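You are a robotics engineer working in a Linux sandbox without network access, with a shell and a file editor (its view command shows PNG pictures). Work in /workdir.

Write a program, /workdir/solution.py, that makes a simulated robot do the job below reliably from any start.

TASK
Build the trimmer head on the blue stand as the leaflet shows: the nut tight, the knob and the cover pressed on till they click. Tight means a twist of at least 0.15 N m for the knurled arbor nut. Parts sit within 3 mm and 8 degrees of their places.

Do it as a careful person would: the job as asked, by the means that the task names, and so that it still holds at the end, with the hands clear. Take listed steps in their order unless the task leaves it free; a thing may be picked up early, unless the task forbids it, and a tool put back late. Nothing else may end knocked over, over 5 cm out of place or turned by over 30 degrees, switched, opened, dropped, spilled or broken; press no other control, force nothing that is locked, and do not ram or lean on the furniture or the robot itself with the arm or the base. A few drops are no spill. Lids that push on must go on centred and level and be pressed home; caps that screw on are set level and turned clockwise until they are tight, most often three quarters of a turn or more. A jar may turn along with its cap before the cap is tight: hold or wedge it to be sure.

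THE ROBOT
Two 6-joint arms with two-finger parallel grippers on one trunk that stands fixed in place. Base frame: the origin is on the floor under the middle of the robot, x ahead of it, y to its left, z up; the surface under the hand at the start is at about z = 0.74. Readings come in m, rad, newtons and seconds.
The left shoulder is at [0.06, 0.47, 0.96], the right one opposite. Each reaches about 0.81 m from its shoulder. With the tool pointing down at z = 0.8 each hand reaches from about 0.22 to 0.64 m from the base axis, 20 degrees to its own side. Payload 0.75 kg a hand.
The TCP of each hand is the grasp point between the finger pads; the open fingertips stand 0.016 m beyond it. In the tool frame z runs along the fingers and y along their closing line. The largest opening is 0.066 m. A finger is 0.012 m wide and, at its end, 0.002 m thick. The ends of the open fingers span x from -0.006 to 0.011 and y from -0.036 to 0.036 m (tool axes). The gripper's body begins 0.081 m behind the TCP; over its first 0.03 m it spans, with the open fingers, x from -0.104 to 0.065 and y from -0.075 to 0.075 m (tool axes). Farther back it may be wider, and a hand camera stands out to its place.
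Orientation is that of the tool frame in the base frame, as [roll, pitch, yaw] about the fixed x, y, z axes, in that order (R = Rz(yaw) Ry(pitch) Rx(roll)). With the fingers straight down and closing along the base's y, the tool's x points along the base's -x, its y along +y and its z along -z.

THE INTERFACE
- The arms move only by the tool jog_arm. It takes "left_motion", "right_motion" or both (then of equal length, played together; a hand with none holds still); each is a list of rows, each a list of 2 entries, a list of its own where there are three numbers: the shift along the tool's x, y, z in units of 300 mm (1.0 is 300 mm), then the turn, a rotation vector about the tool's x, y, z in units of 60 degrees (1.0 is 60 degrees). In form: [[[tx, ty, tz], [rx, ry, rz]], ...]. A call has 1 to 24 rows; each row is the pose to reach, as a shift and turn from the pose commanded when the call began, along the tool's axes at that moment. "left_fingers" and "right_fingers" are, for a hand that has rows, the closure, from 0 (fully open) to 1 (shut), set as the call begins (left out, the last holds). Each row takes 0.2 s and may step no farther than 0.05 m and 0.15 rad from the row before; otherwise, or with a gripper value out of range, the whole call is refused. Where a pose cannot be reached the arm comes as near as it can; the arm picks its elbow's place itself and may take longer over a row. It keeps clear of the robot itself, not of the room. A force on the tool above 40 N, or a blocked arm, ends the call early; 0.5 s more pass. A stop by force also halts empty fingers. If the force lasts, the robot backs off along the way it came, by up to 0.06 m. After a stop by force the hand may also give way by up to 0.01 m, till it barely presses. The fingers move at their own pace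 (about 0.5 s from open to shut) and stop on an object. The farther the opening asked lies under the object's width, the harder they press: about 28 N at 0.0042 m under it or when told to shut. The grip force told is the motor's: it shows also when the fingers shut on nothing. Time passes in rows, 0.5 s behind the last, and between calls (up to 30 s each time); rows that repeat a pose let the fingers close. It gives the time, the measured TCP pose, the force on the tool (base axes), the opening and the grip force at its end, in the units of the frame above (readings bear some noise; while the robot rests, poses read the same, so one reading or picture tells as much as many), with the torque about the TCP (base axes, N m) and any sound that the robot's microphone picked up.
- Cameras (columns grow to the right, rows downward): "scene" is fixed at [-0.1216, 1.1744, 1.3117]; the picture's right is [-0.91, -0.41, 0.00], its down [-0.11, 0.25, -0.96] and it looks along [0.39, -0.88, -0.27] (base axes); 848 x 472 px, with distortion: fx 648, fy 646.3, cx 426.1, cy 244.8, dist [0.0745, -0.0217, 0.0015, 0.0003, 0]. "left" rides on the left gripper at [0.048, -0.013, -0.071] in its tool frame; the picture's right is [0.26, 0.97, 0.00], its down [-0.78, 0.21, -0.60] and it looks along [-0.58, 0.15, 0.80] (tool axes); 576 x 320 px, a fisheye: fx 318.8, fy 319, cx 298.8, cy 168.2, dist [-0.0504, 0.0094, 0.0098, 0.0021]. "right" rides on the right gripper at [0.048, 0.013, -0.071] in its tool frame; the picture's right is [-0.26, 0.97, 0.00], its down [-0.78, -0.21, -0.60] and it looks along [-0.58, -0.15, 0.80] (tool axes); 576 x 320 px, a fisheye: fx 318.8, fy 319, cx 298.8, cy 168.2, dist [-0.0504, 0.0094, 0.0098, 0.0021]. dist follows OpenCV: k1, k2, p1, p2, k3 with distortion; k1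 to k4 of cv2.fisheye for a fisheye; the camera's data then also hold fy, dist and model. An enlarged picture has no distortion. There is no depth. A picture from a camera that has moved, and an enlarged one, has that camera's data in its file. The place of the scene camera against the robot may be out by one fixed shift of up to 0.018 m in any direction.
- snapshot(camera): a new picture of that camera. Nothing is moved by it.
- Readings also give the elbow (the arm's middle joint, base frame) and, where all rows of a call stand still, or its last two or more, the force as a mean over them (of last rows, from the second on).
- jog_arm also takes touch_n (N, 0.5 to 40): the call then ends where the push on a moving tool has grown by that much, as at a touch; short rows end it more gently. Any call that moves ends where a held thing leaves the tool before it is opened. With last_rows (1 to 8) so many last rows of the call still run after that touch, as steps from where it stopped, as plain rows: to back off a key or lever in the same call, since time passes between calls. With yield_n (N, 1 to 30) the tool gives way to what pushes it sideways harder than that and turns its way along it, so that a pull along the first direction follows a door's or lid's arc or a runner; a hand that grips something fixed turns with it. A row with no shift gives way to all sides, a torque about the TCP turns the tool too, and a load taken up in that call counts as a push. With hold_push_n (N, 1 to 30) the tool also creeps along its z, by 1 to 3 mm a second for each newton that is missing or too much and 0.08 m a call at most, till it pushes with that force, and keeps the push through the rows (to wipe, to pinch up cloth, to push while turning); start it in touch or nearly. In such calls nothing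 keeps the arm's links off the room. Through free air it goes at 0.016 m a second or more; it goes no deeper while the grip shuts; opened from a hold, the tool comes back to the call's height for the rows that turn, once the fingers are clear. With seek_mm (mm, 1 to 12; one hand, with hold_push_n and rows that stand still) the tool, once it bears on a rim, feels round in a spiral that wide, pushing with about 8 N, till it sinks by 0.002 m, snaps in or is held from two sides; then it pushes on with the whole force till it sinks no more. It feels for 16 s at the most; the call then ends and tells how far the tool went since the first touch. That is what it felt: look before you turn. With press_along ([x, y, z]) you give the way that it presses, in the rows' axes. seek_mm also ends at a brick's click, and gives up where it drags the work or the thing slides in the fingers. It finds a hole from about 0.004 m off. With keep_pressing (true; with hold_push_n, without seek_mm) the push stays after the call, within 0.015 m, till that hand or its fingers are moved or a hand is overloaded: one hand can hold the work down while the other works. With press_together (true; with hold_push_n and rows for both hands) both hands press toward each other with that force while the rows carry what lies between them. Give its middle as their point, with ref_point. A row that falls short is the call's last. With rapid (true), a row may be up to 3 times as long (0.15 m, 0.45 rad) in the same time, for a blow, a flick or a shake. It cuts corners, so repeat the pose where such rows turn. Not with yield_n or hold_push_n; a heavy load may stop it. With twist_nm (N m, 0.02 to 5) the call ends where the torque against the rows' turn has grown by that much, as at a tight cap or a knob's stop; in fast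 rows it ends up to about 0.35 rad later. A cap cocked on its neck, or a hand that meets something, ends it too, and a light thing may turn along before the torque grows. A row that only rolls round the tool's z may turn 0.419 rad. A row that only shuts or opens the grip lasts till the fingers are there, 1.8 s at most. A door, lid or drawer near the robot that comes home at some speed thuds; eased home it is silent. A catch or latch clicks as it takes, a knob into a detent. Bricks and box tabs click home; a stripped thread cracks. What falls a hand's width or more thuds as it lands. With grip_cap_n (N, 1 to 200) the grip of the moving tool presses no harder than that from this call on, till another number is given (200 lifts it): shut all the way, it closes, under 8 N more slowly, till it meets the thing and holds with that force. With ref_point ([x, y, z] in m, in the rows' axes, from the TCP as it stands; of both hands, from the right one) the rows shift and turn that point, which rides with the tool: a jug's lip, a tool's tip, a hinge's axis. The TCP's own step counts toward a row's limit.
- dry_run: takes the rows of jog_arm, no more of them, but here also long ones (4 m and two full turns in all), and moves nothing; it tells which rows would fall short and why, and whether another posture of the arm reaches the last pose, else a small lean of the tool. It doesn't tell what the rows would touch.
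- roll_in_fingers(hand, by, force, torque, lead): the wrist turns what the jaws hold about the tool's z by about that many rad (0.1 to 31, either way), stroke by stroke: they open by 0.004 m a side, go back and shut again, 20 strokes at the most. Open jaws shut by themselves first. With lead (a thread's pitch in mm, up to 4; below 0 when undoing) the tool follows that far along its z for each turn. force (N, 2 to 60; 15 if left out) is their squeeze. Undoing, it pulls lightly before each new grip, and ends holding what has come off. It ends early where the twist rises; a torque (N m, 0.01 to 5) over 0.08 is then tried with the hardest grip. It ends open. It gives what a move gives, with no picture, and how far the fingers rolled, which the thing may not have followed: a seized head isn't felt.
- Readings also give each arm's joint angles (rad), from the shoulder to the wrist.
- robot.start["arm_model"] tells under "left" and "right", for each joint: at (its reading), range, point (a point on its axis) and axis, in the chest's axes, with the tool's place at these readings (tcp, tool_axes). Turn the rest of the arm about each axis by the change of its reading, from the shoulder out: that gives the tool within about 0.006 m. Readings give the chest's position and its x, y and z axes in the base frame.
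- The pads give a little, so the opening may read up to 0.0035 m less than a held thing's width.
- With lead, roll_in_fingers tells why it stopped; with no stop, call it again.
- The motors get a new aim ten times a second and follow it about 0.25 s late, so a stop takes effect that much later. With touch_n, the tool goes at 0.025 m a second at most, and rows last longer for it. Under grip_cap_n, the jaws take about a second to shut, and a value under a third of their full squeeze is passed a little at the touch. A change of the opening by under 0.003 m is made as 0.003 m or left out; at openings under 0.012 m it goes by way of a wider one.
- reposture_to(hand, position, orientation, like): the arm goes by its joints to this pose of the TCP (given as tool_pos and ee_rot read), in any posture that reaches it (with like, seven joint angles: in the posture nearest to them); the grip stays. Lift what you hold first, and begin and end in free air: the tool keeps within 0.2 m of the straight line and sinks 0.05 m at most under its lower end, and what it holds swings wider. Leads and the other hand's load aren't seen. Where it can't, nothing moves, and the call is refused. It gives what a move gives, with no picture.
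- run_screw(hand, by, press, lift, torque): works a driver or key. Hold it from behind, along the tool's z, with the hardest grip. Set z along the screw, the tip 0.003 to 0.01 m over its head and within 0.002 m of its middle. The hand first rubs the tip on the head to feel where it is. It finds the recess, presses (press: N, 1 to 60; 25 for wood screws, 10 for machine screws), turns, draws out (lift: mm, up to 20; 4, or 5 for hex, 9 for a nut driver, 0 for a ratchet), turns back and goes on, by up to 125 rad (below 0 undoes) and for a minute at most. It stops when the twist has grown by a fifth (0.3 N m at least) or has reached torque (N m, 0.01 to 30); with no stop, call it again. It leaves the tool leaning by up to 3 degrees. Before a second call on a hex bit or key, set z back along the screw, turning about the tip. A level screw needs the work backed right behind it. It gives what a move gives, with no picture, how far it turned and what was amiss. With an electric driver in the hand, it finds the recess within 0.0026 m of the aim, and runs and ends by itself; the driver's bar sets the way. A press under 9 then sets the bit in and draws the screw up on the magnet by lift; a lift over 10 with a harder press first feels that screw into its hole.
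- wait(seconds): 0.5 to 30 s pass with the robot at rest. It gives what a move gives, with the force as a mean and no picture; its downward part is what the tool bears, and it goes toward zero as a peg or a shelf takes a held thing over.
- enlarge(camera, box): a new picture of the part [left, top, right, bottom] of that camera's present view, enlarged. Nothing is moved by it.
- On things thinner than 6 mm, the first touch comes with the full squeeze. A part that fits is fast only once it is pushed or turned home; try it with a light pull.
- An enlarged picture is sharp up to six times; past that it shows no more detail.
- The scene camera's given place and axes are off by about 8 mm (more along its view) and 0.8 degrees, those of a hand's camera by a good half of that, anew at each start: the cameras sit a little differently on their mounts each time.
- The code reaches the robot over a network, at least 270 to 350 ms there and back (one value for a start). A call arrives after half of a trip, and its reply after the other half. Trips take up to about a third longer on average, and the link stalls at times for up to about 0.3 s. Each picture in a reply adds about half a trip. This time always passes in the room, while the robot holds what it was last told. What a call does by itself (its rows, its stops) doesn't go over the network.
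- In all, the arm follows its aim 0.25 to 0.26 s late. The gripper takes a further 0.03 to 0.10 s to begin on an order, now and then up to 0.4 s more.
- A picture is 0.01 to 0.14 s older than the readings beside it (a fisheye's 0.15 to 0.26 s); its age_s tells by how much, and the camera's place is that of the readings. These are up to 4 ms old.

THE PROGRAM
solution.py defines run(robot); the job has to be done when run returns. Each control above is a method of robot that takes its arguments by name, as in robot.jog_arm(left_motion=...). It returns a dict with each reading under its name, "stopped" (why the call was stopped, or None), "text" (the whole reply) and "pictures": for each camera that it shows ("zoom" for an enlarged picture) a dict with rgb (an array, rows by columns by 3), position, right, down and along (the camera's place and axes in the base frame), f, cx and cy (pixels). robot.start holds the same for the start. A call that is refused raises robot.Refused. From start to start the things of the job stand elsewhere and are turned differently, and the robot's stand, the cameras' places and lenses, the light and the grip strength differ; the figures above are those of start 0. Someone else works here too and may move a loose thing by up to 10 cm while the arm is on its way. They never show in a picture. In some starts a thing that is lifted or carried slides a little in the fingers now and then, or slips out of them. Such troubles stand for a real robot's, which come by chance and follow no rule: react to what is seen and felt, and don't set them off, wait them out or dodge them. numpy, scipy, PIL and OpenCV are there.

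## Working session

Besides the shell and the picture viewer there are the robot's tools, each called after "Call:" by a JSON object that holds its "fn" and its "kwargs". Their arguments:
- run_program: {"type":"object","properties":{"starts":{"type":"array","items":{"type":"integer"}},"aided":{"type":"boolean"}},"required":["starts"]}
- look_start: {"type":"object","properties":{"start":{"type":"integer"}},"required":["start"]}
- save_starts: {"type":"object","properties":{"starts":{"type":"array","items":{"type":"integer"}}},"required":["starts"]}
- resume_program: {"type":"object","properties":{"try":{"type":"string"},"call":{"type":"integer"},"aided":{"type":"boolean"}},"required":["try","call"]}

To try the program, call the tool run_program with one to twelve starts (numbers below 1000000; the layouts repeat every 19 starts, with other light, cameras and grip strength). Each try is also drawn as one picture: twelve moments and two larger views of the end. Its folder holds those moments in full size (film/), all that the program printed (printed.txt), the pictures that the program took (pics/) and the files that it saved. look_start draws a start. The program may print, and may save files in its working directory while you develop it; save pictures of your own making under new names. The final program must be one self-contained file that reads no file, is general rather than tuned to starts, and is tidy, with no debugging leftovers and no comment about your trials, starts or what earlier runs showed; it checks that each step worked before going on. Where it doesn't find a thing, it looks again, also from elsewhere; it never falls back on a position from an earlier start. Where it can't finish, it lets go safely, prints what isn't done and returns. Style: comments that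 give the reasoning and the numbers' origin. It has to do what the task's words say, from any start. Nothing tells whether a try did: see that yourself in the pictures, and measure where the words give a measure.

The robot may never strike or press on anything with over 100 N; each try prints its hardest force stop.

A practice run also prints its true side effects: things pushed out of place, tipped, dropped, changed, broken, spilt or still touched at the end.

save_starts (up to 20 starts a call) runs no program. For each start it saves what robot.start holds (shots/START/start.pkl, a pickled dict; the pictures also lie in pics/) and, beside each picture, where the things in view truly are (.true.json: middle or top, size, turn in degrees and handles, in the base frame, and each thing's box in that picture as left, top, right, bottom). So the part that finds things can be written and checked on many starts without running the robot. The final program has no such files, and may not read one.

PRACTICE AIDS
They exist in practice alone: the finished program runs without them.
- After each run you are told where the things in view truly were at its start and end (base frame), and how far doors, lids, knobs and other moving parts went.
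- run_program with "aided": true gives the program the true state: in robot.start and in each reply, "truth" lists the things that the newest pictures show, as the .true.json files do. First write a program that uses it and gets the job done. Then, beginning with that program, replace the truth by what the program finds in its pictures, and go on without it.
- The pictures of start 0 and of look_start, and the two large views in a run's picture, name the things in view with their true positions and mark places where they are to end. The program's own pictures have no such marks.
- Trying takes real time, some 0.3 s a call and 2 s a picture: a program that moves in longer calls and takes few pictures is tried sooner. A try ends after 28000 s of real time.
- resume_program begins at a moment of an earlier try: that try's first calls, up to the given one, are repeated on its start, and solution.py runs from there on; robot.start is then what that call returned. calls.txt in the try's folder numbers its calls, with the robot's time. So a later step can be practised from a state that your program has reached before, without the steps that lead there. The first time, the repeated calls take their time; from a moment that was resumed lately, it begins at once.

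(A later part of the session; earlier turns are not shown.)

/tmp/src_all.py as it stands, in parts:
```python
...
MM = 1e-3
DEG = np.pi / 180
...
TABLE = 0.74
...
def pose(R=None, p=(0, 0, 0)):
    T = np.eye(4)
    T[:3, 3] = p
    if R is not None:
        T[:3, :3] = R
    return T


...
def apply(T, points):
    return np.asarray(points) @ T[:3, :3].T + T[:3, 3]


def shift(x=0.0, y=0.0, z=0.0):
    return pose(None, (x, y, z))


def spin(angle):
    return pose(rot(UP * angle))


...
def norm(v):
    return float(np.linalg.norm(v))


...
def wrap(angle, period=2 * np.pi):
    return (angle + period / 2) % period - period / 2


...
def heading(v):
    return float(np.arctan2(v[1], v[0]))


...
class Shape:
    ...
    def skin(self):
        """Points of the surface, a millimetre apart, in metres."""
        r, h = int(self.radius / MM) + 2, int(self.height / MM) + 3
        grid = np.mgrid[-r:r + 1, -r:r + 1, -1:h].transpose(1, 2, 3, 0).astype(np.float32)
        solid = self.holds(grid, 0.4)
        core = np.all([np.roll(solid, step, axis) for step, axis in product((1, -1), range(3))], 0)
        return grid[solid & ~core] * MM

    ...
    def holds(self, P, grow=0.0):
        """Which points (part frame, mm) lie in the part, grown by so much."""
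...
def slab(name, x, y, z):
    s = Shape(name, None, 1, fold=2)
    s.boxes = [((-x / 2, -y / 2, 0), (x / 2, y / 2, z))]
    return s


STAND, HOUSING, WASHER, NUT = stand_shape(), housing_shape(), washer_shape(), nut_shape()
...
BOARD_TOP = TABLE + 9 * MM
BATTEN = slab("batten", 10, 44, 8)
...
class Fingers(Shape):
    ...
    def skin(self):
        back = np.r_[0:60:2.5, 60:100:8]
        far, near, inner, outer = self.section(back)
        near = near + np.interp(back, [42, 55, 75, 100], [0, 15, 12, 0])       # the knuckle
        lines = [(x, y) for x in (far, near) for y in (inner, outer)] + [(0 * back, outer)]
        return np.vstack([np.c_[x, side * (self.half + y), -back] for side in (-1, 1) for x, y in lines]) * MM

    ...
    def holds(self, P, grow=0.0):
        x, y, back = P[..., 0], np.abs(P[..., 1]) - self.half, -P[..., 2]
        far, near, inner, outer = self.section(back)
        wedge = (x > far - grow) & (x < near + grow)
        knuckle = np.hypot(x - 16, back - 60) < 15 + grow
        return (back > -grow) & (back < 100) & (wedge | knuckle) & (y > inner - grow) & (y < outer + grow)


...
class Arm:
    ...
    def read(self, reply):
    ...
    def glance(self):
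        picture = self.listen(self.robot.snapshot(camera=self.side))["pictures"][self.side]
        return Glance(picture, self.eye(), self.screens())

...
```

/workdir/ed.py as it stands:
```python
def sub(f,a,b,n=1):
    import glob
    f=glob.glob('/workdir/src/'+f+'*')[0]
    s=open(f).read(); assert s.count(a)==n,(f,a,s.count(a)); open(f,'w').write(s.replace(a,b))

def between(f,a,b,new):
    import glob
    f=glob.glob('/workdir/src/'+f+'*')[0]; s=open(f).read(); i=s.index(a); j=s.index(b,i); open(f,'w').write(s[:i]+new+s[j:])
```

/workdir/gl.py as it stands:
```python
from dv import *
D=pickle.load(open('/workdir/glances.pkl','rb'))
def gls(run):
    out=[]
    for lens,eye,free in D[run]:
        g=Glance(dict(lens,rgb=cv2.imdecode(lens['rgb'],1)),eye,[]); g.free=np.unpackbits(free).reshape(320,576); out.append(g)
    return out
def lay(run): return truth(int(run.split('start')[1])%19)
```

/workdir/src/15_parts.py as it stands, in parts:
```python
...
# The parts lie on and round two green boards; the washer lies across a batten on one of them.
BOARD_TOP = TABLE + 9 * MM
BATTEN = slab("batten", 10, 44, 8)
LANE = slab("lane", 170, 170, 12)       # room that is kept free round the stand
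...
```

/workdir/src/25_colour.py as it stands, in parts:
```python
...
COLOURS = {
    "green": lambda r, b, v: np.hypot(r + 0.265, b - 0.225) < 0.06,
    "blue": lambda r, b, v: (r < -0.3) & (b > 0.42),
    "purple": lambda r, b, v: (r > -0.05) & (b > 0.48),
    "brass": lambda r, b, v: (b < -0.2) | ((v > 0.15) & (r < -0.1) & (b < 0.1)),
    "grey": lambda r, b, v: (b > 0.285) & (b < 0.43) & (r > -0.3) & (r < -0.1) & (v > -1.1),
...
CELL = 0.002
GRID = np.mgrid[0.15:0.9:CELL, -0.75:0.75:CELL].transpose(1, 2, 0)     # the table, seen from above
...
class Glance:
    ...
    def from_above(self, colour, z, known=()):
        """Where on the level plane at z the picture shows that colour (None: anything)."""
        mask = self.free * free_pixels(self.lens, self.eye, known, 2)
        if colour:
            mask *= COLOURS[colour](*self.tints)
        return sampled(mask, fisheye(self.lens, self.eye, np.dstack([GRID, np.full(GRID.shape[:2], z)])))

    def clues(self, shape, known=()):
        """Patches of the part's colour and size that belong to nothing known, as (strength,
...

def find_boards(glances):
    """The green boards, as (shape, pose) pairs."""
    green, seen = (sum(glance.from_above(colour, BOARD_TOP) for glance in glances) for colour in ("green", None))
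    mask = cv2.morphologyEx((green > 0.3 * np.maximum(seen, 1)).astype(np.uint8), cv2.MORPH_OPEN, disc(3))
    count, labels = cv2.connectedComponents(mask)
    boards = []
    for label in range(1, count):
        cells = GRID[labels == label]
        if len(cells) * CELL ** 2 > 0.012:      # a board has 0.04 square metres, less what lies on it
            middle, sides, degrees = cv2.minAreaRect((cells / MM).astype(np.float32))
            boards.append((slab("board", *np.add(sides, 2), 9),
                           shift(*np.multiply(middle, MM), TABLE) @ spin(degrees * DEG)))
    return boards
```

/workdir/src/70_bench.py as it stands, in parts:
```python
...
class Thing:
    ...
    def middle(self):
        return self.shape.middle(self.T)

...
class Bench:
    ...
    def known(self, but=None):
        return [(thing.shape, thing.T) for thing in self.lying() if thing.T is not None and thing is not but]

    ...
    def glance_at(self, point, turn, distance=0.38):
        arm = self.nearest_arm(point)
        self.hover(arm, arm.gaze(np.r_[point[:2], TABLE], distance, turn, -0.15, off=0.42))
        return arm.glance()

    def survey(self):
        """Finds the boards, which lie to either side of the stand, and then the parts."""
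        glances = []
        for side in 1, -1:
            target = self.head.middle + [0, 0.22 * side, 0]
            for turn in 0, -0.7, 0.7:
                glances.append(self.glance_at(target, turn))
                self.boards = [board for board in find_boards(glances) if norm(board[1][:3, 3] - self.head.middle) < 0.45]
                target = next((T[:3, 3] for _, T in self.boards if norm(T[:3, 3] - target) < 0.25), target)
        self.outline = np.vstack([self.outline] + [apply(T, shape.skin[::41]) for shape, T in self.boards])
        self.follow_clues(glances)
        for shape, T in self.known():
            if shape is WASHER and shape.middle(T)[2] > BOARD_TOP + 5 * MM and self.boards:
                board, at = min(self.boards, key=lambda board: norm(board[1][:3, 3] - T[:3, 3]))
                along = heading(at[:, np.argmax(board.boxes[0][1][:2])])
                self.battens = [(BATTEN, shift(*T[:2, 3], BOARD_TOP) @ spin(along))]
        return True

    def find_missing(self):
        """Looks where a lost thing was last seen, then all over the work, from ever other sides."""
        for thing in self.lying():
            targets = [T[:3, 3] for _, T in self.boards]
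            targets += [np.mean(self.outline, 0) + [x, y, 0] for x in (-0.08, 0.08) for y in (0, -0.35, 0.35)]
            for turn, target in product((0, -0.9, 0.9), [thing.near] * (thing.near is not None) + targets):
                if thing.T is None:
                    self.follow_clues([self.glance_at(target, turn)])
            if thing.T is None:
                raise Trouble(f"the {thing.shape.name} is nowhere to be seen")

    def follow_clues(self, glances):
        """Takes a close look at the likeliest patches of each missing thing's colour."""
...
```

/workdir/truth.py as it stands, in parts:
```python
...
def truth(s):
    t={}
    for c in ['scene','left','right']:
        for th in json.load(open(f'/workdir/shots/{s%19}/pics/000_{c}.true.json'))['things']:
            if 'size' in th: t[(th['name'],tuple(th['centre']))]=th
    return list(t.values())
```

```bash
cd /workdir && cat > e4.py <<'EOF'
from ed import sub
import re
sub('15','BOARD_TOP = TABLE + 9 * MM\n','BOARD = slab("board", 222, 182, 9)\nBOARD_TOP = TABLE + 9 * MM\n')
sub('25','''    "green": lambda r, b, v: np.hypot(r + 0.265, b - 0.225) < 0.06,
''','''    "wood": lambda r, b, v: np.hypot(r, b) < 0.1,
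    "green": lambda r, b, v: (r + b / 2 < -0.105) & (r > -0.36) & (b > 0.1) & (b < 0.29) & (v > -0.5),
''')
sub('25','''            mask *= COLOURS[colour](*self.tints)
''','''            mask *= COLOURS[colour](*self.tints)
        if colour == "green":   # the white leaflet takes on that tint where it is overexposed
            mask *= self.lens["rgb"].max(2) < 250
''')
s=open('src/25_colour.py').read()
s=s[:s.index('def find_boards')]+'''def find_board(glances, near):
    """The board's pose, within 0.2 m of a point, that covers the most green and the least wood,
    and the share by which green leads there. A board with its parts on it has 0.45 or more."""
    green, wood, seen = (sum(glance.from_above(colour, BOARD_TOP) for glance in glances)
                         for colour in ("green", "wood", None))
    lead = (green - wood) / np.maximum(seen, 1)
    allowed = np.linalg.norm(GRID - near[:2], axis=2) < 0.2
    around = np.dstack([*np.mgrid[-75:76, -75:76] * CELL / MM, np.ones((151, 151))])
    options = []
    for angle in np.arange(0, np.pi, 2 * DEG):
        covered = BOARD.holds(apply(spin(-angle), around)).astype(np.float32)
        shares = cv2.filter2D(lead, -1, covered / covered.sum(), borderType=cv2.BORDER_CONSTANT)[allowed]
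        options.append((shares.max(), shift(*GRID[allowed][shares.argmax()], TABLE) @ spin(angle)))
    return max(options, key=lambda option: option[0])
'''
open('src/25_colour.py','w').write(s)
s=open('src/70_bench.py').read()
a,b=s.index('    def survey'),s.index('    def find_missing')
s=s[:a]+'''    def survey(self):
        """Finds the boards, which lie to either side of the stand, and then the parts."""
        glances = []
        for side in 1, -1:
            target = beside = self.head.middle + [0, 0.22 * side, 0]
            for count, turn in enumerate((0, -0.7, 0.7, -0.35, 0.35), 1):
                glances.append(self.glance_at(target, turn))
                share, T = find_board(glances, beside)
                if share > 0.4 and count >= 3:
                    break
                # What a glance misses lies behind the fingers, nearer to the robot.
                target = T[:3, 3] if share > 0.1 else beside - [0.1, 0, 0]
            if share > 0.2:
                self.boards.append((BOARD, T))
                self.outline = np.vstack([self.outline, apply(T, BOARD.skin[::41])])
        self.follow_clues(glances)
        for shape, T in self.known():
            if shape is WASHER and shape.middle(T)[2] > BOARD_TOP + 5 * MM and self.boards:
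                board = min((at for _, at in self.boards), key=lambda at: norm((at - T)[:3, 3]))
                self.battens = [(BATTEN, pose(board[:3, :3], (*T[:2, 3], BOARD_TOP)))]

'''+s[b:]
open('src/70_bench.py','w').write(s)
EOF
PYTHONPATH=. python3 e4.py; cat > t43.py <<'EOF'
from gl import *
F=[];t0=time.time()
for k in range(19):
    L=truth(k); st=[t for t in L if 'stand' in t['name']][0]
    print(k,[ (round(norm((np.array(t['centre'])-st['centre']-[0,.22*np.sign(t['centre'][1]-st['centre'][1]),0])[:2]),3)) for t in L if 'board' in t['name']],end='; ')
print()
for run in sorted(D)[::2]+['036_start575']:
    G=gls(run); L=lay(run); st=np.array([t for t in L if 'stand' in t['name']][0]['centre']); tb=[t for t in L if 'board' in t['name']]; out=[]
    for side,n in (1,1),(1,3),(-1,4),(-1,6):
        s,T=find_board(G[:n],st+[0,.22*side,0]); t=min(tb,key=lambda t:norm(T[:2,3]-t['centre'][:2])); e=np.array([s,wrap(heading(T[:,0])/DEG-t['yaw'],180),norm(T[:2,3]-t['centre'][:2])*1e3]); F.append(e)
        if s<.45 or abs(e[1])>3.1 or e[2]>14: out.append(f'{n}:{e.round(2)}')
    if out: print(run,*out)
print(np.percentile(np.abs(F),[0,10,50,90,100],0),(time.time()-t0)/len(F))
EOF
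python3 t43.py
```

```text
0 [0.022, 0.07]; 1 [0.07, 0.082]; 2 [0.075, 0.164]; 3 [0.032, 0.007]; 4 [0.049, 0.055]; 5 [0.122, 0.003]; 6 [0.106, 0.023]; 7 [0.073, 0.036]; 8 [0.036, 0.051]; 9 [0.1, 0.008]; 10 [0.083, 0.033]; 11 [0.063, 0.022]; 12 [0.02, 0.113]; 13 [0.039, 0.043]; 14 [0.113, 0.116]; 15 [0.073, 0.059]; 16 [0.07, 0.028]; 17 [0.059, 0.085]; 18 [0.04, 0.103]; 
031_start0 4:[ 0.49 -1.   14.14]
031_start5 1:[0.42 1.   5.  ]
032_start2 4:[0.1  0.   3.16]
032_start5 1:[0.41 1.   5.  ]
033_start204 4:[0.43 1.   7.07]
033_start223 4:[ 0.43 -1.    3.16]
034_start211 4:[ 0.21 -2.    5.1 ] 6:[ 0.49 -4.    7.07]
034_start214 1:[0.39 1.   8.06]
034_start242 4:[ 0.38 -1.   10.3 ]
035_start382 4:[  0.16 -90.    27.46] 6:[ 0.48 -4.    7.07]
036_start572 4:[  0.14 -90.    25.5 ] 6:[ 0.5  -4.    7.07]
036_start575 1:[ 0.36 -1.    7.28] 3:[ 0.35 -1.    7.28]
[[ 0.0963  0.      1.    ]
 [ 0.4671  0.      1.4142]
 [ 0.6523  1.      5.099 ]
 [ 0.7934  2.     10.2273]
 [ 0.8394 90.     27.4591]] 1.7912492880950104
```

```bash
cd /workdir && cat > e4.py <<'EOF'
from ed import sub
sub('25','''def find_board(glances, near):
    """The board's pose, within 0.2 m of a point, that covers the most green and the least wood,
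    and the share by which green leads there. A board with its parts on it has 0.45 or more."""''','''def find_board(glances, stand, side):
    """The pose to the stand's left (side 1) or right at which a board covers the most green and
    the least wood, as (green's lead, pose). A board with its parts on it has 0.45 or more."""''')
sub('25','''    allowed = np.linalg.norm(GRID - near[:2], axis=2) < 0.2
''','''    allowed = (np.linalg.norm(GRID - stand[:2], axis=2) < 0.4) & (side * (GRID[..., 1] - stand[1]) > 0.03)
''')
sub('70','''                share, T = find_board(glances, beside)
                if share > 0.4 and count >= 3:''','''                lead, T = find_board(glances, self.head.middle, side)
                if lead > 0.4 and count >= 3:''')
sub('70','if share > 0.1 else','if lead > 0.08 else')
sub('70','if share > 0.2:','if lead > 0.2:')
EOF
PYTHONPATH=. python3 e4.py; sed -i 's/find_board(G\[:n\],st+\[0,.22\*side,0\])/find_board(G[:n],st,side)/; s/sorted(D)\[::2\]/sorted(D)[1::2]/' t43.py; python3 t43.py | tail -n +2
```

```text
032_start14 4:[ 0.44 -1.    5.1 ]
034_start261 4:[ 0.43 -1.    5.1 ]
035_start385 1:[0.38 1.   5.39]
035_start394 4:[ 0.42 -1.    5.1 ]
036_start575 1:[ 0.36 -1.    7.28] 3:[ 0.35 -1.    7.28]
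036_start584 4:[ 0.45 -1.    3.16]
036_start575 1:[ 0.36 -1.    7.28] 3:[ 0.35 -1.    7.28]
[[ 0.3527  0.      0.    ]
 [ 0.4946  0.      2.2361]
 [ 0.6924  0.      4.1231]
 [ 0.7862  1.      7.2111]
 [ 0.8368  2.     11.6619]] 1.9759333761962685
```

```bash
cd /workdir && cat src/30_arm.py src/40_calibrate.py
```

```text
# ------------------------------------------------------------------------------ arms

# From each joint to the next one with the arm straight up, as the robot's arm model has it.
LINKS = np.array([[0, 0, 0], [0.05955, 0, 0.3], [0, 0, 0.3], [0, 0, 0], [0, 0, 0.19975], [0, 0, 0]])
JOINTS = [0, 1, 3, 4, 5, 6]     # the third of the seven readings is a dummy
STIFFNESS = np.array([66, 185, 290, 70, 250, 20])   # N m / rad: force readings against aim less angle
# Where the hand cameras are said to sit on their tools (the mean of their given poses).
MOUNTS = {"left": pose(rot([-0.5438, -0.4190, 1.2641]), [0.0492, -0.0123, -0.0714]),
          "right": pose(rot([-0.4477, -0.5827, 1.7595]), [0.0467, 0.0123, -0.0718])}
# The middle between the fingertips' ends, in the tool frame. All hand poses below are of this point.
TIP = shift(0.0027, 0.0, 0.0174)
WRIST_TO_TIP = LINKS[4, 2] + TIP[2, 3]
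OPEN = 0.066
# Upper arm and forearm add up to 0.606 m; the rest is room for the aim's lead.
STRETCH = 0.592
SQUINT = 0.47       # from the fingers' direction to that in which the camera sees their tips


def hand_down(facing, lean=0.0):
    """Fingers down, the camera looking toward heading facing, the tips leaning that way."""
    return rot(UP * facing) @ rot([0, -lean, 0]) @ np.diag([-1.0, 1.0, -1.0])


def lifted(poses, heights):
    poses = np.array(poses)
    poses[..., 2, 3] += heights
    return poses


class Arm:
    """One arm, steered by its joints.

    Each joint is a spring to its aim with dry friction: it stands still until the aim leads
    by some milliradians. The class keeps track of the aim and adds that lead to it."""

    def __init__(self, robot, side):
        self.robot, self.side = robot, side
        self.mirror = 1 if side == "right" else -1
        self.shoulder = np.array([0.06, -0.47 * self.mirror, 0.96])
        self.axes = np.array([[0, 0, self.mirror], [0, 1, 0]])[[0, 1, 1, 0, 1, 0]]
        self.limits = np.array(robot.start["arm_model"][side]["range"])[JOINTS]
        self.offsets = np.zeros(6)      # true joint angles less the read ones
        self.mount, self.fingertips = MOUNTS[side], TIP
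        self.lens = robot.start["pictures"][side]
        self.drift = np.zeros(6)        # how far the dead bands lie off their usual places
        self.load = self.grasp = None   # the part in the hand, and how it was taken
        self.hold = None                # its pose from the fingertips
        self.shut, self.clicks = False, 0
        self.read(robot.start)
        self.aim = self.q.copy()

    # --- kinematics

    def tool(self, q, point=(0, 0, 0)):
        """The tool's pose at these joint angles, and the Jacobian of a point of it."""
        T, axes, pivots = shift(*self.shoulder), [], []
        for axis, link, angle in zip(self.axes, LINKS, q):
            axes.append(T[:3, :3] @ axis)
            pivots.append(T[:3, 3])
            T = T @ pose(rot(axis * angle)) @ shift(*link)
        return T, np.vstack([np.cross(axes, apply(T, point) - pivots).T, np.array(axes).T])

    def tips(self, q=None):
        return self.tool((self.q if q is None else q) + self.offsets)[0] @ self.fingertips

    def eye(self, q=None):
        return self.tool((self.q if q is None else q) + self.offsets)[0] @ self.mount

    def jacobian(self, q, point=(0, 0, 0)):
        return self.tool(q + self.offsets, apply(self.fingertips, point))[1]

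    def solve(self, tools):
        """Joint angles for a stack of tool poses, and how far each puts the wrist from the shoulder."""
        wrist = tools[:, :3, 3] - LINKS[4, 2] * tools[:, :3, 2] - self.shoulder
        upper, fore, crank = norm(LINKS[1]), LINKS[2, 2], np.arctan2(LINKS[1, 0], LINKS[1, 2])
        stretch = np.linalg.norm(wrist, axis=1)
        bend = np.arccos(np.clip((stretch ** 2 - upper ** 2 - fore ** 2) / (2 * upper * fore), -1, 1))
        waist = np.arctan2(wrist[:, 1], wrist[:, 0])
        slope = np.arccos(wrist[:, 2] / stretch) - np.arctan2(fore * np.sin(bend), upper + fore * np.cos(bend))
        M = Rotation.from_euler("zy", np.c_[-waist, -slope - bend]).as_matrix() @ tools[:, :3, :3]
        return np.c_[self.mirror * waist, slope - crank, bend + crank,
                     self.mirror * np.arctan2(M[:, 1, 2], M[:, 0, 2]), np.arccos(np.clip(M[:, 2, 2], -1, 1)),
                     self.mirror * np.arctan2(M[:, 2, 1], -M[:, 2, 0])], stretch

    def postures(self, poses):
        """The joint readings that truly put the fingertips at these poses, the stretch, and
        which are possible. A straight wrist is singular, so it is kept bent."""
        q, stretch = self.solve(poses @ inv(self.fingertips))
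        q -= self.offsets
        inside = ((q > self.limits[:, 0] + 0.02) & (q < self.limits[:, 1] - 0.02)).all(1)
        return q, stretch, inside & (q[:, 4] > 0.12) & (q[:, 2] > 0.4) & (stretch < STRETCH + 0.006)

    def strain(self, poses):
        """What it costs to work at these poses: the arm's tremor grows toward full stretch,
        and the wrist steers badly when it is nearly straight or rolled far."""
        q, stretch, possible = self.postures(poses)
        possible &= (stretch < STRETCH) & (q[:, 4] > 0.3) & (np.abs(q[:, 3]) < 1.9) & (np.abs(q[:, 5]) < 2.9)
        cost = ((np.maximum(stretch - 0.54, 0) / 0.04) ** 2 + (np.maximum(0.6 - q[:, 4], 0) / 0.3) ** 2
                + 0.1 * q[:, 3] ** 2 + 0.04 * q[:, 5] ** 2)
        return np.where(possible, cost, np.inf)

    def need(self, T):
        q, _, possible = self.postures(T[None])
        if not possible[0]:
            raise Trouble(f"the {self.side} arm does not reach {np.round(T[:3, 3], 3)}")
        return q[0]

    def distance(self, points):
        return np.linalg.norm((points - self.shoulder)[..., :2], axis=-1)

    def bearing(self, point):
        return heading(point - self.shoulder)

    def drawn_in(self, T, stretch=STRETCH):
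        """T moved level toward the shoulder, as far as is needed to be within reach."""
        wrist = apply(T @ inv(self.fingertips), -LINKS[4]) - self.shoulder
        excess = norm(wrist[:2]) - np.sqrt(stretch ** 2 - wrist[2] ** 2)
        return shift(*-max(excess, 0) * flat(heading(wrist))) @ T

    def steered(self, q, point, goal):
        """q with the wrist turned so that a point of the hand is plumb over goal. Shoulder and
        elbow jump by millimetres when they are reversed, the wrist does not."""
        q = q.copy()
        for _ in range(2):
            miss = (goal - apply(self.tips(q), point))[:2]
            q[3:5] += np.linalg.solve(self.jacobian(q, point)[:2, 3:5], miss)
        return q

    # --- readings and commands

    def read(self, reply):
        name = self.side + "_"
        T = pose(Rotation.from_euler("xyz", reply[name + "ee_rot"]).as_matrix(), reply[name + "tool_pos"])
        # The tool's pose is read ten times finer than the joint angles are.
        coarse, fine = np.array(reply[name + "joint angles"])[JOINTS], self.solve(T[None])[0][0]
        self.q = fine if np.abs(fine - coarse).max() < 0.03 else coarse
        self.force = np.array(reply[name + "contact_force"])
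        self.moment = np.array(reply[name + "moment"])
        self.width = reply[name + "gripper_width"]
        self.listen(reply)

    def listen(self, reply):
        heard = [line for line in reply["text"].splitlines() if line.startswith("heard")]
        self.clicks += any("snap" in line or "click" in line for line in heard)
        return reply

    def dead_band(self, q):
        """The middle and the half width of the leads at which the joints stand still. The
        shoulder's grow with the weight's lever. (Measured as aim less reading, in free air.)"""
        lever = 0.306 * np.sin(q[1]) + 0.3 * np.sin(q[1] + q[2])
        return (self.drift + [0, -0.038 * lever, -0.008, 0, 0, 0],
                np.array([0.006, 0.028 * lever, 0.007, 0.003, 0.0025, 0.006]))

    def lead_for(self, force):
        """The lead with which the joints make the fingertips press with this force. A lead
        straight down would also shove sideways as hard, since the joints differ in stiffness."""
        return self.jacobian(self.q)[:3].T @ force / STIFFNESS

    def anchor(self, q):
        """Brings the arm to rest at q by an absolute command, which makes the aim known."""
        aim = q + self.dead_band(q)[0]
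        T = self.tool(aim)[0]
        self.read(self.robot.reposture_to(
            hand=self.side, position=list(T[:3, 3]), like=list(np.insert(aim, 2, 0)),
            orientation=list(Rotation.from_matrix(T[:3, :3]).as_euler("xyz"))))
        self.aim = aim

    def play(self, aims, **options):
        """Sends joint aims, one a row. Tells whether they ran to their end without the asked stop."""
        for first in range(0, len(aims), 24):
            base, rows = inv(self.tool(self.aim)[0]), []
            for aim in aims[first:first + 24]:
                D = base @ self.tool(aim)[0]
                rows.append([list(D[:3, 3] / 0.3), list(rotvec(D[:3, :3]) / (np.pi / 3))])
            reply = self.robot.jog_arm(**{self.side + "_motion": rows}, **options)
            self.read(reply)
            self.aim = np.array(aim)
            if reply["stopped"]:    # the aim is then a pose that the arm passed on its way
                self.aim = self.q
                with suppress(self.robot.Refused):
                    self.anchor(self.q)
            if self.load and (self.width < 1.5 * MM or "left the tool" in (reply["stopped"] or "")):
                part, self.load = self.load, None
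                part.lose(self.tips() @ self.hold)
                raise Trouble(f"the {part.shape.name} slipped out of the fingers")
            if reply["stopped"]:
                if "twist_nm" in options and "torque grew" in reply["stopped"]:
                    return False
                raise Trouble(reply["stopped"])
        return True

    def rows_to(self, start, end, stride=0.04):
        """Joint angles from start to end, in steps that a row may take."""
        rates = np.array([self.tool(start + share * (end - start))[1] @ (end - start) for share in (0, 0.5, 1)])
        n = int(np.linalg.norm(rates.reshape(3, 2, 3) / [[stride], [0.125]], axis=2).max()) + 1
        return [start + (end - start) * k / n for k in range(1, n + 1)]

    def follow(self, poses, stride):
        """Takes the fingertips through these poses in straight lines, each joint with its lead."""
        end, line = self.need(poses[-1]), []
        for a, b in zip([self.tips()] + poses, poses):
            way = gap(a, b)
            n = int(max(norm(way[:3]) / stride, norm(way[3:]) / 0.13)) + 1
            line += [self.drawn_in(nudged(a, way * k / n)) for k in range(1, n + 1)]
        path, _, possible = self.postures(np.array(line))
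        start, aims, before, way = self.q, [self.aim], self.q, np.zeros(6)
        for q in [*path[:-1][possible[:-1]], end]:
            way = np.where(np.abs(q - before) > 1e-5, np.sign(q - before), way)
            middle, half = self.dead_band(q)
            aims += self.rows_to(aims[-1], q + middle + way * half)
            before = q
        self.play(aims[1:])
        # A joint that slid ends at its dead band's edge; this keeps track of where the band lies.
        lead = self.aim - self.q - middle
        expected = np.where((self.q - start) * way > 0.002, way * half, np.clip(lead, -half, half))
        self.drift += np.clip(lead - expected, -0.008, 0.008) * [0.5, 0.5, 0.5, 0.2, 0.25, 0.3]

    def line_to(self, T):
        self.follow([T], 0.008)

    def rise(self, height):
        self.line_to(self.drawn_in(raised(self.tips(), height)))

    def headroom(self, poses, terrain):
        """How far the hand and its load have to be raised at these poses to pass over everything."""
        points = np.vstack([Fingers(self.width).skin, HAND_BODY])
        if self.load:
            points = np.vstack([points, apply(self.hold, self.load.shape.skin[::7])])
        return np.maximum(0.018 - terrain.room(poses, points, 15), 0)

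    def travel(self, T, terrain):
        """Up as far as the things on the way make it necessary, across, and down to T."""
        if self.shut and not self.load:     # a step was broken off, perhaps with the fingers on the stand
            self.grip(self.width + 0.01)
        start, end = [self.need(self.drawn_in(raised(at, 0.015))) for at in (self.tips(), T)]
        poses = np.array([self.tips(q) for q in [start] + self.rows_to(start, end, 0.025)])
        z = poses[:, 2, 3] + self.headroom(poses, terrain)
        z = np.minimum(np.maximum.accumulate(z), np.maximum.accumulate(z[::-1])[::-1])
        z = np.max([z, np.r_[z[1:], 0], np.r_[0, z[:-1]]], 0)
        self.follow([self.drawn_in(at) for at in lifted(poses, z - poses[:, 2, 3])] + [raised(T, 0.01), T], 0.03)

    def parked(self):
        return pose(hand_down(0), self.shoulder + [0.25, 0, 0.07])

    def start_up(self):
        self.anchor(self.need(self.parked()))
        self.grip(OPEN)

    def grip(self, opening):
        """Sets the fingers' opening, 0 to grip; the arm rests in the middle of its dead bands."""
        self.shut = opening == 0
        if self.shut or abs(min(opening, OPEN) - self.width) > 1.5 * MM:
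            rest = self.rows_to(self.aim, self.q + self.dead_band(self.q)[0])
            self.play(rest + rest[-1:] * 3, **{self.side + "_fingers": float(np.clip(1 - opening / OPEN, 0, 1))})

    # --- moves in touch

    def sink(self, T, point, depth, sway, turns):
        """One step down, a point of the hand kept plumb over where T has it. The wrist circles
        meanwhile: at rest the friction is so high that no chamfer would guide the part."""
        q = self.need(self.drawn_in(raised(self.tips(), -depth), STRETCH + 0.005))
        q[0] = self.q[0]
        q[5] += gap(self.tips(q), T)[3:] @ self.jacobian(q)[3:, 5]
        q = self.steered(q, point, apply(T, point))
        middle, half = self.dead_band(q)
        end = q + middle + half * np.clip((q - self.q) / 0.002, -1, 1) * [0, 0.7, 0.7, 0, 0, 1]
        n, aims = 6 * turns + 2, []
        for k in range(1, n + 1):
            swerve = sway / WRIST_TO_TIP * min(1, 1.3 * np.sin(np.pi * k / n)) * flat(k * np.pi / 3)
            aims.append(self.aim + (end - self.aim) * min(1, k / 4) + np.r_[0, 0, 0, swerve])
        self.play(aims)

    def lower(self, T, point=(0, 0, 0), floor=0.0, patience=0, entry=0.0):
        """Lowers the hand toward T till it is floor above it or bears on something, and gives
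        its height over T. A step of 2.8 mm that is held up pushes with about 4 N, too little
        to turn a part in the pads. With patience, it then feels round in wider circles."""
        def off():
            return apply(self.tips(), point) - apply(T, point)

        lag = np.zeros(3)       # by how much the steps tend to miss
        stalls, extra, sway, feeling = 0, 0.0, 1.2 * MM, False
        for _ in range(2):
            if off()[2] > entry and norm(off()[:2]) > 2 * MM:
                self.sink(T, point, 0, sway, 1)
        for _ in range(50):
            height = off()[2]
            if height < floor + 0.8 * MM:
                break
            step = min(5 * MM if 9 * MM < height < entry - 6 * MM else 2.8 * MM, height - floor + 0.3 * MM)
            self.sink(shift(*-lag[:2]) @ T, point, step + lag[2] + extra, sway, 3 if feeling else 1)
            miss, engaged = off() - (height - step) * UP, patience > 0 and off()[2] < entry + 2 * MM
            slow = miss[2] > 0.7 * step
            if slow:
                # Friction alone reads up to 3.5 N. Under that, a joint may merely have stuck.
                bears = self.force[2] > 3.7 or extra > 2 * MM
                stalls, extra = stalls + bears, extra + 1.5 * MM * (not bears)
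                if stalls > patience or (engaged and off()[2] < 1.8 * MM):
                    break
            else:
                stalls, extra = 0, 0.0
                lag = np.clip(lag + 0.35 * miss * (not engaged), [-3 * MM, -3 * MM, -MM], 3 * MM)
            feeling = slow and engaged
            sway = min(sway + MM, 4 * MM) if feeling else min(sway, 2.2 * MM)
        return off()[2]

    def press(self):
        """Presses down ever harder, up to just under the robot's stop at 40 N, till it clicks."""
        aside = np.zeros(3)
        for newtons in 9, 15, 21, 26, 30, 33, 35:
            aim = self.q + self.dead_band(self.q)[0] + self.lead_for(aside - newtons * UP)
            self.play(self.rows_to(self.aim, aim, 0.004) + [aim])
            aside[:2] += 0.4 * self.force[:2]
            if self.clicks or norm(self.force) > 34:
                break
        self.play(self.rows_to(self.aim, self.q + self.dead_band(self.q)[0], 0.01))

    def drag(self, way):
        """Moves the fingertips level by way against friction, and gives the way they came. Each
        step adds to the push what the last fell short, and to the leads what the hand strayed."""
        start, along, push, lead = self.tips(), unit(way), 4.0, np.zeros(6)
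        done = wanted = 0.0
        with suppress(Trouble):
            for _ in range(int(norm(way) / 0.01) + 8):
                push = np.clip(push + np.clip(300 * (wanted - done), -1, 3), 0, 22)
                lead = 0.85 * lead + 0.5 * (self.need(shift(*along * done) @ start) - self.q)
                wanted = min(done + 0.012, norm(way))
                q = self.need(shift(*along * wanted) @ start)
                self.play(self.rows_to(self.aim, q + self.dead_band(q)[0] + lead + self.lead_for(push * along), 0.006))
                done = (self.tips() - start)[:3, 3] @ along
                if done > norm(way) - 0.003 or self.tips()[2, 3] > start[2, 3] + 6 * MM or norm(self.force) > 33:
                    break
        self.play(self.rows_to(self.aim, self.q + self.dead_band(self.q)[0], 0.01))
        return (self.tips() - start)[:3, 3] * [1, 1, 0]

    def roll(self, angle, axis, depth=0.0, **options):
        """Rolls the hand to this angle (clockwise from above) and lowers it by the shoulder.
        The fingertips lie 3 mm off the last joint's axis, so the wrist keeps them over axis."""
        turn = self.mirror * angle - self.q[5]
        way = np.array([0, -depth / self.jacobian(self.q)[2, 1], 0, 0, 0, turn])
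        middle, half = self.dead_band(self.q)
        lead = middle + half * np.sign(way)
        n = max(int(abs(turn) / 0.4) + 1, 4)
        aims = [self.steered(self.q + way * k / n, (0, 0, 0), axis) + lead for k in range(1, n + 1)]
        return self.play(aims + aims[-1:], rapid=True, **options)

    def stroke(self, point, angle, depth=0.0, **options):
        """Rolls the open fingers back round point, grips, turns clockwise by angle while going
        down by depth, and lets go. Gives how far they turned, and whether a twist stopped them."""
        high = self.tips()[2, 3] - point[2]
        self.roll(-angle / 2, point, high - np.sign(high) * MM if abs(high) > 2 * MM else 0)
        self.grip(0)
        if self.width < 0.015:
            raise Trouble("the fingers missed the nut")
        start = self.q[5]
        resisted = not self.roll(angle / 2, point, depth, **options)
        self.grip(0.028)
        return abs(self.q[5] - start), resisted

    # --- the hand's camera

    def gaze(self, point, distance, turn=0.0, lean=0.0, off=SQUINT, lowest=TABLE + 0.13):
        """A hand pose whose camera sees point from about so far, off rad from the fingers'
        direction. Turn is from facing outward."""
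        camera = apply(inv(self.fingertips), self.mount[:3, 3])
        ray = unit([-np.tan(off), camera[1] / camera[2], 1])
        for outward in np.arange(0, 0.55, 0.05):
            R = rot(np.cross(flat(self.bearing(point)), UP) * outward) @ hand_down(self.bearing(point) + turn, lean)
            high_enough = (lowest - point[2] + (R @ camera)[2]) / -(R @ ray)[2]
            T = pose(R, point - R @ (camera + ray * max(distance, high_enough)))
            if self.postures(T[None])[1][0] < 0.575:
                break
        return self.drawn_in(T, 0.58)

    def screens(self):
        """What the hand puts in its own camera's way."""
        held = [(self.load.shape, self.tips() @ self.hold)] if self.load else []
        return [(Fingers(self.width), self.tips())] + held

    def glance(self):
        picture = self.listen(self.robot.snapshot(camera=self.side))["pictures"][self.side]
        return Glance(picture, self.eye(), self.screens())

    def look(self, point, radius):
        """An enlarged picture of what lies within radius of a point, as far as it is in view."""
        size = np.array(self.lens["rgb"].shape[1::-1])
        half = self.lens["f"] * np.arctan2(radius, norm(point - self.eye()[:3, 3]))
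        half = int(np.clip(half, 48, size[1] // 2))     # under 48 px it gets no sharper
        x, y = np.clip(fisheye(self.lens, self.eye(), point), half, size - half).astype(int).tolist()
        reply = self.robot.enlarge(camera=self.side, box=[x - half, y - half, x + half, y + half])
        return View(self.listen(reply)["pictures"]["zoom"], self.eye())


# ----------------------------------------------------------------------- calibration

def fit_fingers(arm):
    """The open fingertips' pose in the frame of the hand's camera."""
    view = arm.look(apply(arm.tips(), [0, 0, -0.028]), 0.039)
    view.eye = MOUNTS[arm.side]
    guesses = [shift(z=z * MM) @ TIP for z in range(-12, 13, 3)]
    fit = search(view, Fingers(arm.width), guesses, 0.016, (0.005, 0.01))
    fit.T = inv(view.eye) @ fit.T
    return fit


def calibrate(sightings, fingers):
    """Finds each arm's joint offsets and camera mount from sightings of the level stand.

    A sighting is (arm, joint readings, the stand's pose in the camera's frame, stay); those
    of one stay show the stand at one place. Gives each sighting's misfit in metres."""
    arms = list(fingers)
    stays = sorted({stay for *_, stay in sightings})
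    guess = [np.r_[arm.offsets, gap(MOUNTS[arm.side], arm.mount)] for arm in arms]
    for stay in stays:
        T = [arm.eye(q) @ C for arm, q, C, s in sightings if s == stay][-1]
        guess.append([T[0, 3], T[1, 3], heading(T[:, 0])])

    def misfits(x):
        for arm, d in zip(arms, x[:12 * len(arms)].reshape(-1, 12)):
            arm.offsets, arm.mount = d[:6].copy(), nudged(MOUNTS[arm.side], d[6:])
            arm.fingertips = arm.mount @ fingers[arm]
        places = dict(zip(stays, x[12 * len(arms):].reshape(-1, 3)))
        misses = []
        for arm, q, C, stay in sightings:
            seen, (px, py, turn) = arm.eye(q) @ C, places[stay]
            turn = heading(seen[:, 0]) + wrap(turn - heading(seen[:, 0]), np.pi)
            misses.append(gap(shift(px, py, TABLE) @ spin(turn), seen))
        return np.array(misses)

    def residuals(x):
        # Spreads: of a fit to one picture, of the joints' errors, of the mounts, of the fingers.
        parts = [(misfits(x) / [4e-4, 4e-4, 4e-4, 0.0025, 0.0025, 0.02]).ravel()]
        for arm, d in zip(arms, x[:12 * len(arms)].reshape(-1, 12)):
            parts += [d / np.repeat([0.04, 0.04, 0.008, 0.008], 3),
                      gap(TIP, arm.fingertips) / np.repeat([6e-4, 0.006], 3)]
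        return np.concatenate(parts)

    x = least_squares(residuals, np.concatenate(guess), loss="soft_l1", f_scale=1.5, x_scale=0.01).x
    return np.linalg.norm(misfits(x)[:, :3], axis=1)
```

```bash
cd /workdir && cat src/60_plan.py src/10_shape.py
```

```text
# -------------------------------------------------------------------------- planning

# How a part is held and seated (mm).
#   grip: height of the point that the fingers aim at; depths: how far their tips may pass it,
#   best first; width: of the part there; on, z: the part that the seat is reckoned from, and
#   the height on it; entry: the height over the seat where the part starts to engage; short:
#   the height from which it may be let slide home; guided: the same if it is held up.
Handling = namedtuple("Handling", "grip depths width on z entry short guided")
HANDLING = {
    STAND: Handling(23, (3,), 41.5, None, 0, 0, 0, 0),          # by its hub
    HOUSING: Handling(37, (10, 5), 5.5, STAND, 30, 21.5, 0, 2.2),
    WASHER: Handling(1.5, (6, 4.5, 1.2), 31.8, STAND, 35, 16.5, 10, 10),
    NUT: Handling(8, (5, 2), 20.3, STAND, 47, 4.5, 0, 2.2),     # on the start of the thread
    EYELET: Handling(10, (3, 0), 10, HOUSING, 12.9, 29.1, 9, 12),
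    SPRING: Handling(14, (4, -1), 26.6, STAND, 38, 16, 4, 10),
    SPOOL: Handling(33, (5,), 37.7, STAND, 42, 30, 0, 18),
    KNOB: Handling(11, (5,), 39.5, SPOOL, 42, 8, 0, 4),
    COVER: Handling(19, (4.5,), 52.7, HOUSING, 35, 31, 0, 4),
}
SLOT = 45.3 * MM        # from the housing's axis to the middle of a seated eyelet
RELEASE = 8 * MM        # the fingers let go by this much at a seat, where there is little room
REGRIP = 4.0            # the cost of putting a part down and taking it anew
TURNS = np.array([spin(k * np.pi / 12) for k in range(24)])

Grasp = namedtuple("Grasp", "G width opening cost")     # G: the fingertips' pose in the part's frame


def grasps_of(shape):
    """The ways to hold a part. A round part's all close along its y; its turns supply the rest."""
    how = HANDLING[shape]
    sides = [(np.eye(4), how.width)]
    if shape is HOUSING:        # by its wall, away from the slots
        sides = [(spin(a) @ shift(y=45.8 * MM), how.width) for a in np.r_[-54:55:18, 126:235:18] * DEG]
    elif shape is EYELET:       # by its faces, across its flanges or by its ends
        sides = [(spin(np.pi / 2), how.width), (np.eye(4), 18), (pose(ON_Y[0]), 20)]
    leans = sorted({(sign * lean + 90 * k) % 360 for sign in (1, -1) for k in [0, 2, 1, 3][:len(shape.rests)]
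                    for lean in (0, 10, 20, 30, 40, 45, 50, 55, 60)})
    play, grasps = 20 if shape is HOUSING else 14, []
    for (side, width), facing, lean, depth in product(sides, (0, np.pi), np.radians(leans), how.depths):
        # Of leaning fingertips, only the lower corners get down beside a washer that lies flat.
        corner = np.clip(-8 * np.sin(2 * lean), -5.5, 5.5) if shape is WASHER and depth < how.grip else 0
        G = shift(z=how.grip * MM) @ side @ pose(hand_down(facing, lean)) @ shift(corner * MM, 0, depth * MM)
        grasps.append(Grasp(G, width * MM, min((width + play) * MM, OPEN), 0.6 * how.depths.index(depth)))
    return grasps


def turned_level(T, direction=UP):
    """A round part's pose, turned about its own axis till its y is square to direction."""
    return T @ spin(heading(T[:3, :3].T @ direction))


def handling_costs(arms, terrain, places, grasps, seating=None):
    """The cost of each arm's holding a part by each grasp at each place. For seats, seating is
    the part's Handling."""
    poses = places[:, None] @ np.array([grasp.G for grasp in grasps])
    openings = np.array([grasp.width + RELEASE if seating else grasp.opening for grasp in grasps])
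    openings = np.broadcast_to(openings, poses.shape[:2])
    lean, roll = np.arccos(np.clip(-poses[..., 2, 2], -1, 1)), np.abs(poses[..., 2, 1])
    # A camera that looks nearly level sees the parts' rings edge-on, and makes little of them.
    slant = np.arccos(-poses[..., 2, :3] @ unit([-np.tan(SQUINT), 0, 1]))
    awkward = 4 * roll + (np.maximum(slant - 68 * DEG, 0) / (10 * DEG)) ** 2
    cost = np.full(poses.shape[:2] + (len(arms),), np.inf)
    # The hand comes down plumb, so the line on which the fingers close has to be nearly level.
    fair = (lean < 62 * DEG) & (roll < 0.35)
    if fair.any():
        above = (seating.entry + 10) * MM if seating else 0.02
        for k, arm in enumerate(arms):
            strain = np.maximum(arm.strain(poses[fair]), arm.strain(lifted(poses[fair], above)))
            cost[fair, k] = (strain + 0.7 * lean[fair] ** 2) * (4 if seating else 1) + awkward[fair]
    if seating:
        poses = lifted(poses, seating.short * MM)
    for opening in np.unique(openings):
        test = np.isfinite(cost).any(2) & (openings == opening)
        cost[test] += terrain.cost(poses[test], opening)[:, None]
    return cost


class Plan:
    """The cheapest way of a part to one of its seats, or with no seats, to a free spot.

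    A part that lies on its side, or that the nearer arm cannot seat, is put down on the way
    and gripped anew. That is a shortest path through places and grasps, found by iteration."""

    def __init__(self, arms, shape, terrain, seats):
        self.arms, self.shape, self.terrain = arms, shape, terrain
        self.grasps = grasps_of(shape)
        seats = list(seats) + [shape.flipped(seat) for seat in seats if shape.either_end]
        self.places = np.array([seat @ TURNS if shape.round else seat for seat in seats]).reshape(-1, 4, 4)
        self.seats = len(self.places)
        self.costs = handling_costs(arms, terrain, self.places, self.grasps, HANDLING[shape])
        self.to_go = np.zeros(self.seats)       # the cost from each place on

    def add_spots(self, upright_only):
        rests = self.shape.rests[:1 + self.shape.either_end] if upright_only else self.shape.rests
        spots = self.terrain.spots(max(self.shape.radius, 0.02), self.arms)
        places = np.array([self.shape.centred(turn[:3, :3] @ R, spot + self.shape.drop(R) * UP)
                           for spot in spots for R in rests for turn in TURNS]).reshape(-1, 4, 4)
        costs = laying = handling_costs(self.arms, self.terrain, places, self.grasps)
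        if self.shape is WASHER:    # it is gripped so deep that the fingertips land first, and drops the rest
            laying = handling_costs(self.arms, self.terrain, lifted(places, 4 * MM), self.grasps)
        self.places, self.costs = np.concatenate([self.places, places]), np.concatenate([self.costs, laying])
        self.to_go = np.r_[self.to_go, np.full(len(places), np.inf)]
        if not self.seats:
            self.to_go = np.where(places[:, 2, 2] > 0.9, 0, REGRIP)
            return
        on_end = self.shape.round & (np.abs(places[:, 2, 2]) > 0.9)
        for _ in range(4):
            to_go = REGRIP + (costs + self.once_held()).min((1, 2))
            any_turn = to_go.reshape(-1, len(TURNS)).min(1).repeat(len(TURNS))
            self.to_go[self.seats:] = np.where(on_end, any_turn, to_go)

    def once_held(self):
        """The cost from each arm's holding the part by each grasp on."""
        onward = (self.costs + self.to_go[:, None, None]).min(0, initial=np.inf)
        return onward + [[grasp.cost] for grasp in self.grasps]

    def pick(self, T, terrain, failed):
        """The arm, the grasp and the hand's pose with which to take the part that lies at T;
        if possible, with the fingers on other sides of it than in the hand poses that failed."""
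        starts = turned_level(T) @ TURNS if self.shape.round else T[None]
        narrow = [grasp._replace(opening=grasp.width + 7 * MM) for grasp in self.grasps]
        on_top = lifted(starts, terrain.sunk(self.shape, T))
        here = np.array([handling_costs(self.arms, terrain, on_top, self.grasps),
                         handling_costs(self.arms, terrain, on_top, narrow) + 1])
        poses = starts[:, None] @ np.array([grasp.G for grasp in self.grasps])
        for other in failed:
            here += 3 * (poses[..., :3, 1] @ other[:3, 1])[..., None] ** 8
        if not (here + self.once_held()).min() < here.min() + REGRIP + 1 and len(self.places) == self.seats:
            self.add_spots(upright_only=T[2, 2] > 0.8)
        total = here + self.once_held()
        if np.isinf(total.min()):
            raise Trouble(f"there is no way to take the {self.shape.name} from where it lies")
        kind, start, index, arm = np.unravel_index(total.argmin(), total.shape)
        return self.arms[arm], (self.grasps, narrow)[kind][index], poses[start, index]

    def put(self, arm, may_seat):
        """The hand's pose at the best place for what it holds, and whether that is a seat."""
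        hold = arm.hold
        if self.shape.round:
            hold = turned_level(hold, np.cross([0, 1, 0], hold[:3, 2]))

        def costs(places, drop, seating=None):
            grasp = arm.grasp._replace(G=inv(hold))
            return handling_costs([arm], self.terrain, lifted(places, drop), [grasp], seating).ravel()

        # A part that was gripped deeper than planned may drop by that much; farther if need be.
        drop = (6 if self.shape is WASHER else 3) * MM
        total = costs(self.places[:self.seats], drop, HANDLING[self.shape]) + (0 if may_seat else np.inf)
        if np.isinf(total).all() and len(self.places) == self.seats:
            self.add_spots(upright_only=False)
        spots = self.places[self.seats:]
        total = np.r_[total, np.minimum(costs(spots, drop), costs(spots, 0.012) + 3 * REGRIP)]
        total += np.minimum(self.to_go, 10 * REGRIP)
        if np.isinf(total).all():
            raise Trouble(f"there is no place to put the {self.shape.name}")
        return self.places[total.argmin()] @ inv(hold), total.argmin() < self.seats


# ----------------------------------------------------------------------- part models

# How a part can rest on a flat top, as turns from upright.
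UPRIGHT, UPSIDE_DOWN = np.eye(3), rot([0, np.pi, 0])
ON_X = [rot([0, side * np.pi / 2, 0]) for side in (1, -1)]
ON_Y = [rot([side * np.pi / 2, 0, 0]) for side in (1, -1)]


class Shape:
    """The edges that a part shows in a picture, and the solids that it is made of (mm).
    Its origin is the middle of its underside."""

    def __init__(self, name, colour, spacing, fold=0, rests=(UPRIGHT,)):
        self.name, self.colour, self.rests = name, colour, rests
        self.spacing = spacing      # between the sampled points of an edge
        self.fold = fold            # how often its look repeats round its z; 0 for always
        self.round = fold < 2       # it may be gripped and seated at any turn
        self.either_end = False     # it may be seated with either end up
        self.ends_alike = False     # it may not, though its ends differ only by small chamfers
        self.sure = 0.5             # true fits score 0.6 to 0.9, chance ones up to 0.4
        self.points = np.zeros((0, 3))
        self.tangents = np.zeros((0, 3))
        self.walls = []             # (r, low z, high z): their outlines depend on the view
        self.brows = []             # rounded rims (r, z), which show only as an outline
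        self.tubes = []             # (inner r, outer r, low z, high z)
        self.boxes, self.cuts = [], []

    @cached_property
    def height(self):
        return max([tube[3] for tube in self.tubes] + [hi[2] for _, hi in self.boxes]) * MM

    @cached_property
    def radius(self):
        return max([tube[1] for tube in self.tubes] + [norm(hi[:2]) for _, hi in self.boxes]) * MM

    @cached_property
    def extent(self):
        """The radius of a ball round the middle that holds the part."""
        return float(np.hypot(self.radius, self.height / 2))

    @cached_property
    def skin(self):
        """Points of the surface, a millimetre apart, in metres."""
        r, h = int(self.radius / MM) + 2, int(self.height / MM) + 3
        grid = np.mgrid[-r:r + 1, -r:r + 1, -1:h].transpose(1, 2, 3, 0).astype(np.float32)
        solid = self.holds(grid, 0.4)
        core = np.all([np.roll(solid, step, axis) for step, axis in product((1, -1), range(3))], 0)
        return grid[solid & ~core] * MM

    @cached_property
    def lumps(self):
        """Sets of points whose convex hulls make up the silhouette."""
        return [self.skin[::11]]

    def middle(self, T):
        return apply(T, UP * self.height / 2)

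    def centred(self, R, middle):
        """The pose with this turn and this middle."""
        return pose(R, middle) @ shift(z=-self.height / 2)

    def flipped(self, T):
        return self.centred(T[:3, :3] @ UPSIDE_DOWN, self.middle(T))

    def drop(self, R):
        """How far the lowest point lies under the middle when the part is turned by R."""
        return float(R[2, 2] * self.height / 2 - (self.skin @ R[2]).min())

    def rested(self, T):
        """T set exactly as the part rests on a flat top; None if it is tilted beyond a fit's error."""
        for rest in self.rests:
            up = T[:3, :3] @ rest[2]
            if self.round and abs(rest[2, 2]) < 0.5:
                up = UP - T[:3, 2] * T[2, 2]
            if between(up, UP) < 4 * DEG:
                return self.centred(swing(up, UP) @ T[:3, :3], self.middle(T))
        return None

    def nearest(self, seat, T):
        """Of the poses that are as good as seat, the one nearest to T."""
        if self.either_end and T[:3, 2] @ seat[:3, 2] < 0:
            seat = self.flipped(seat)
        D = inv(seat) @ T
        turn = np.arctan2(D[1, 0] - D[0, 1], D[0, 0] + D[1, 1])
        return seat @ spin(turn if self.round else turn - wrap(turn, np.pi))

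    # --- edges

    def add(self, points, tangents):
        self.points = np.vstack([self.points, points])
        self.tangents = np.vstack([self.tangents, tangents])

    def ring(self, r, z, keep=None):
        n = max(12, int(2 * np.pi * round(r) / self.spacing))
        a = (np.arange(n) + 0.5) * 2 * np.pi / n
        if keep:
            a = a[keep(a)]
        self.add(np.c_[r * np.cos(a), r * np.sin(a), 0 * a + z], np.c_[-np.sin(a), np.cos(a), 0 * a])

    def path(self, *corners):
        for a, b in zip(np.array(corners, float), np.array(corners[1:], float)):
            n = max(2, int(round(norm(b - a)) / self.spacing))
            self.add(a + np.outer((np.arange(n) + 0.5) / n, b - a), np.tile(unit(b - a), (n, 1)))

    def rectangle(self, x, y, z):
        self.path((x, y, z), (-x, y, z), (-x, -y, z), (x, -y, z), (x, y, z))

    def edges(self, eye):
        """Edge points and their directions for a camera at eye (part frame, mm)."""
        points, tangents = [self.points], [self.tangents]
        for r, z0, z1 in self.walls:
            if norm(eye[:2]) > 1.15 * r:
                n = max(2, int(round(z1 - z0) / self.spacing))
                z = z0 + (np.arange(n) + 0.5) / n * (z1 - z0)
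                for side in (-1, 1):
                    a = heading(eye) + side * np.arccos(r / norm(eye[:2]))
                    points.append(r * flat(a) + np.outer(z, UP))
                    tangents.append(np.tile(UP, (n, 1)))
        for r, z in self.brows:
            a = np.arange(0, 2 * np.pi, self.spacing / r)
            a = a[eye[0] * np.cos(a) + eye[1] * np.sin(a) < r]
            points.append(np.c_[r * np.cos(a), r * np.sin(a), 0 * a + z])
            tangents.append(np.c_[-np.sin(a), np.cos(a), 0 * a])
        return np.vstack(points), np.vstack(tangents)

    # --- solids

    def holds(self, P, grow=0.0):
        """Which points (part frame, mm) lie in the part, grown by so much."""
        r, z = np.hypot(P[..., 0], P[..., 1]), P[..., 2]
        inside = np.zeros(r.shape, bool)
        for r0, r1, z0, z1 in self.tubes:
            inside |= (r >= r0 - grow * (r0 > 0)) & (r < r1 + grow) & (z > z0 - grow) & (z < z1 + grow)
        for lo, hi in self.boxes:
            inside |= in_box(P, lo, hi, grow)
        for lo, hi in self.cuts:
            inside &= ~in_box(P, lo, hi, -grow)
        return inside

    def hides(self, P, grow):
        return self.holds(P, grow)


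def in_box(P, lo, hi, grow):
    inside = True
    for k in range(3):
        inside = inside & (P[..., k] > lo[k] - grow) & (P[..., k] < hi[k] + grow)
    return inside
```

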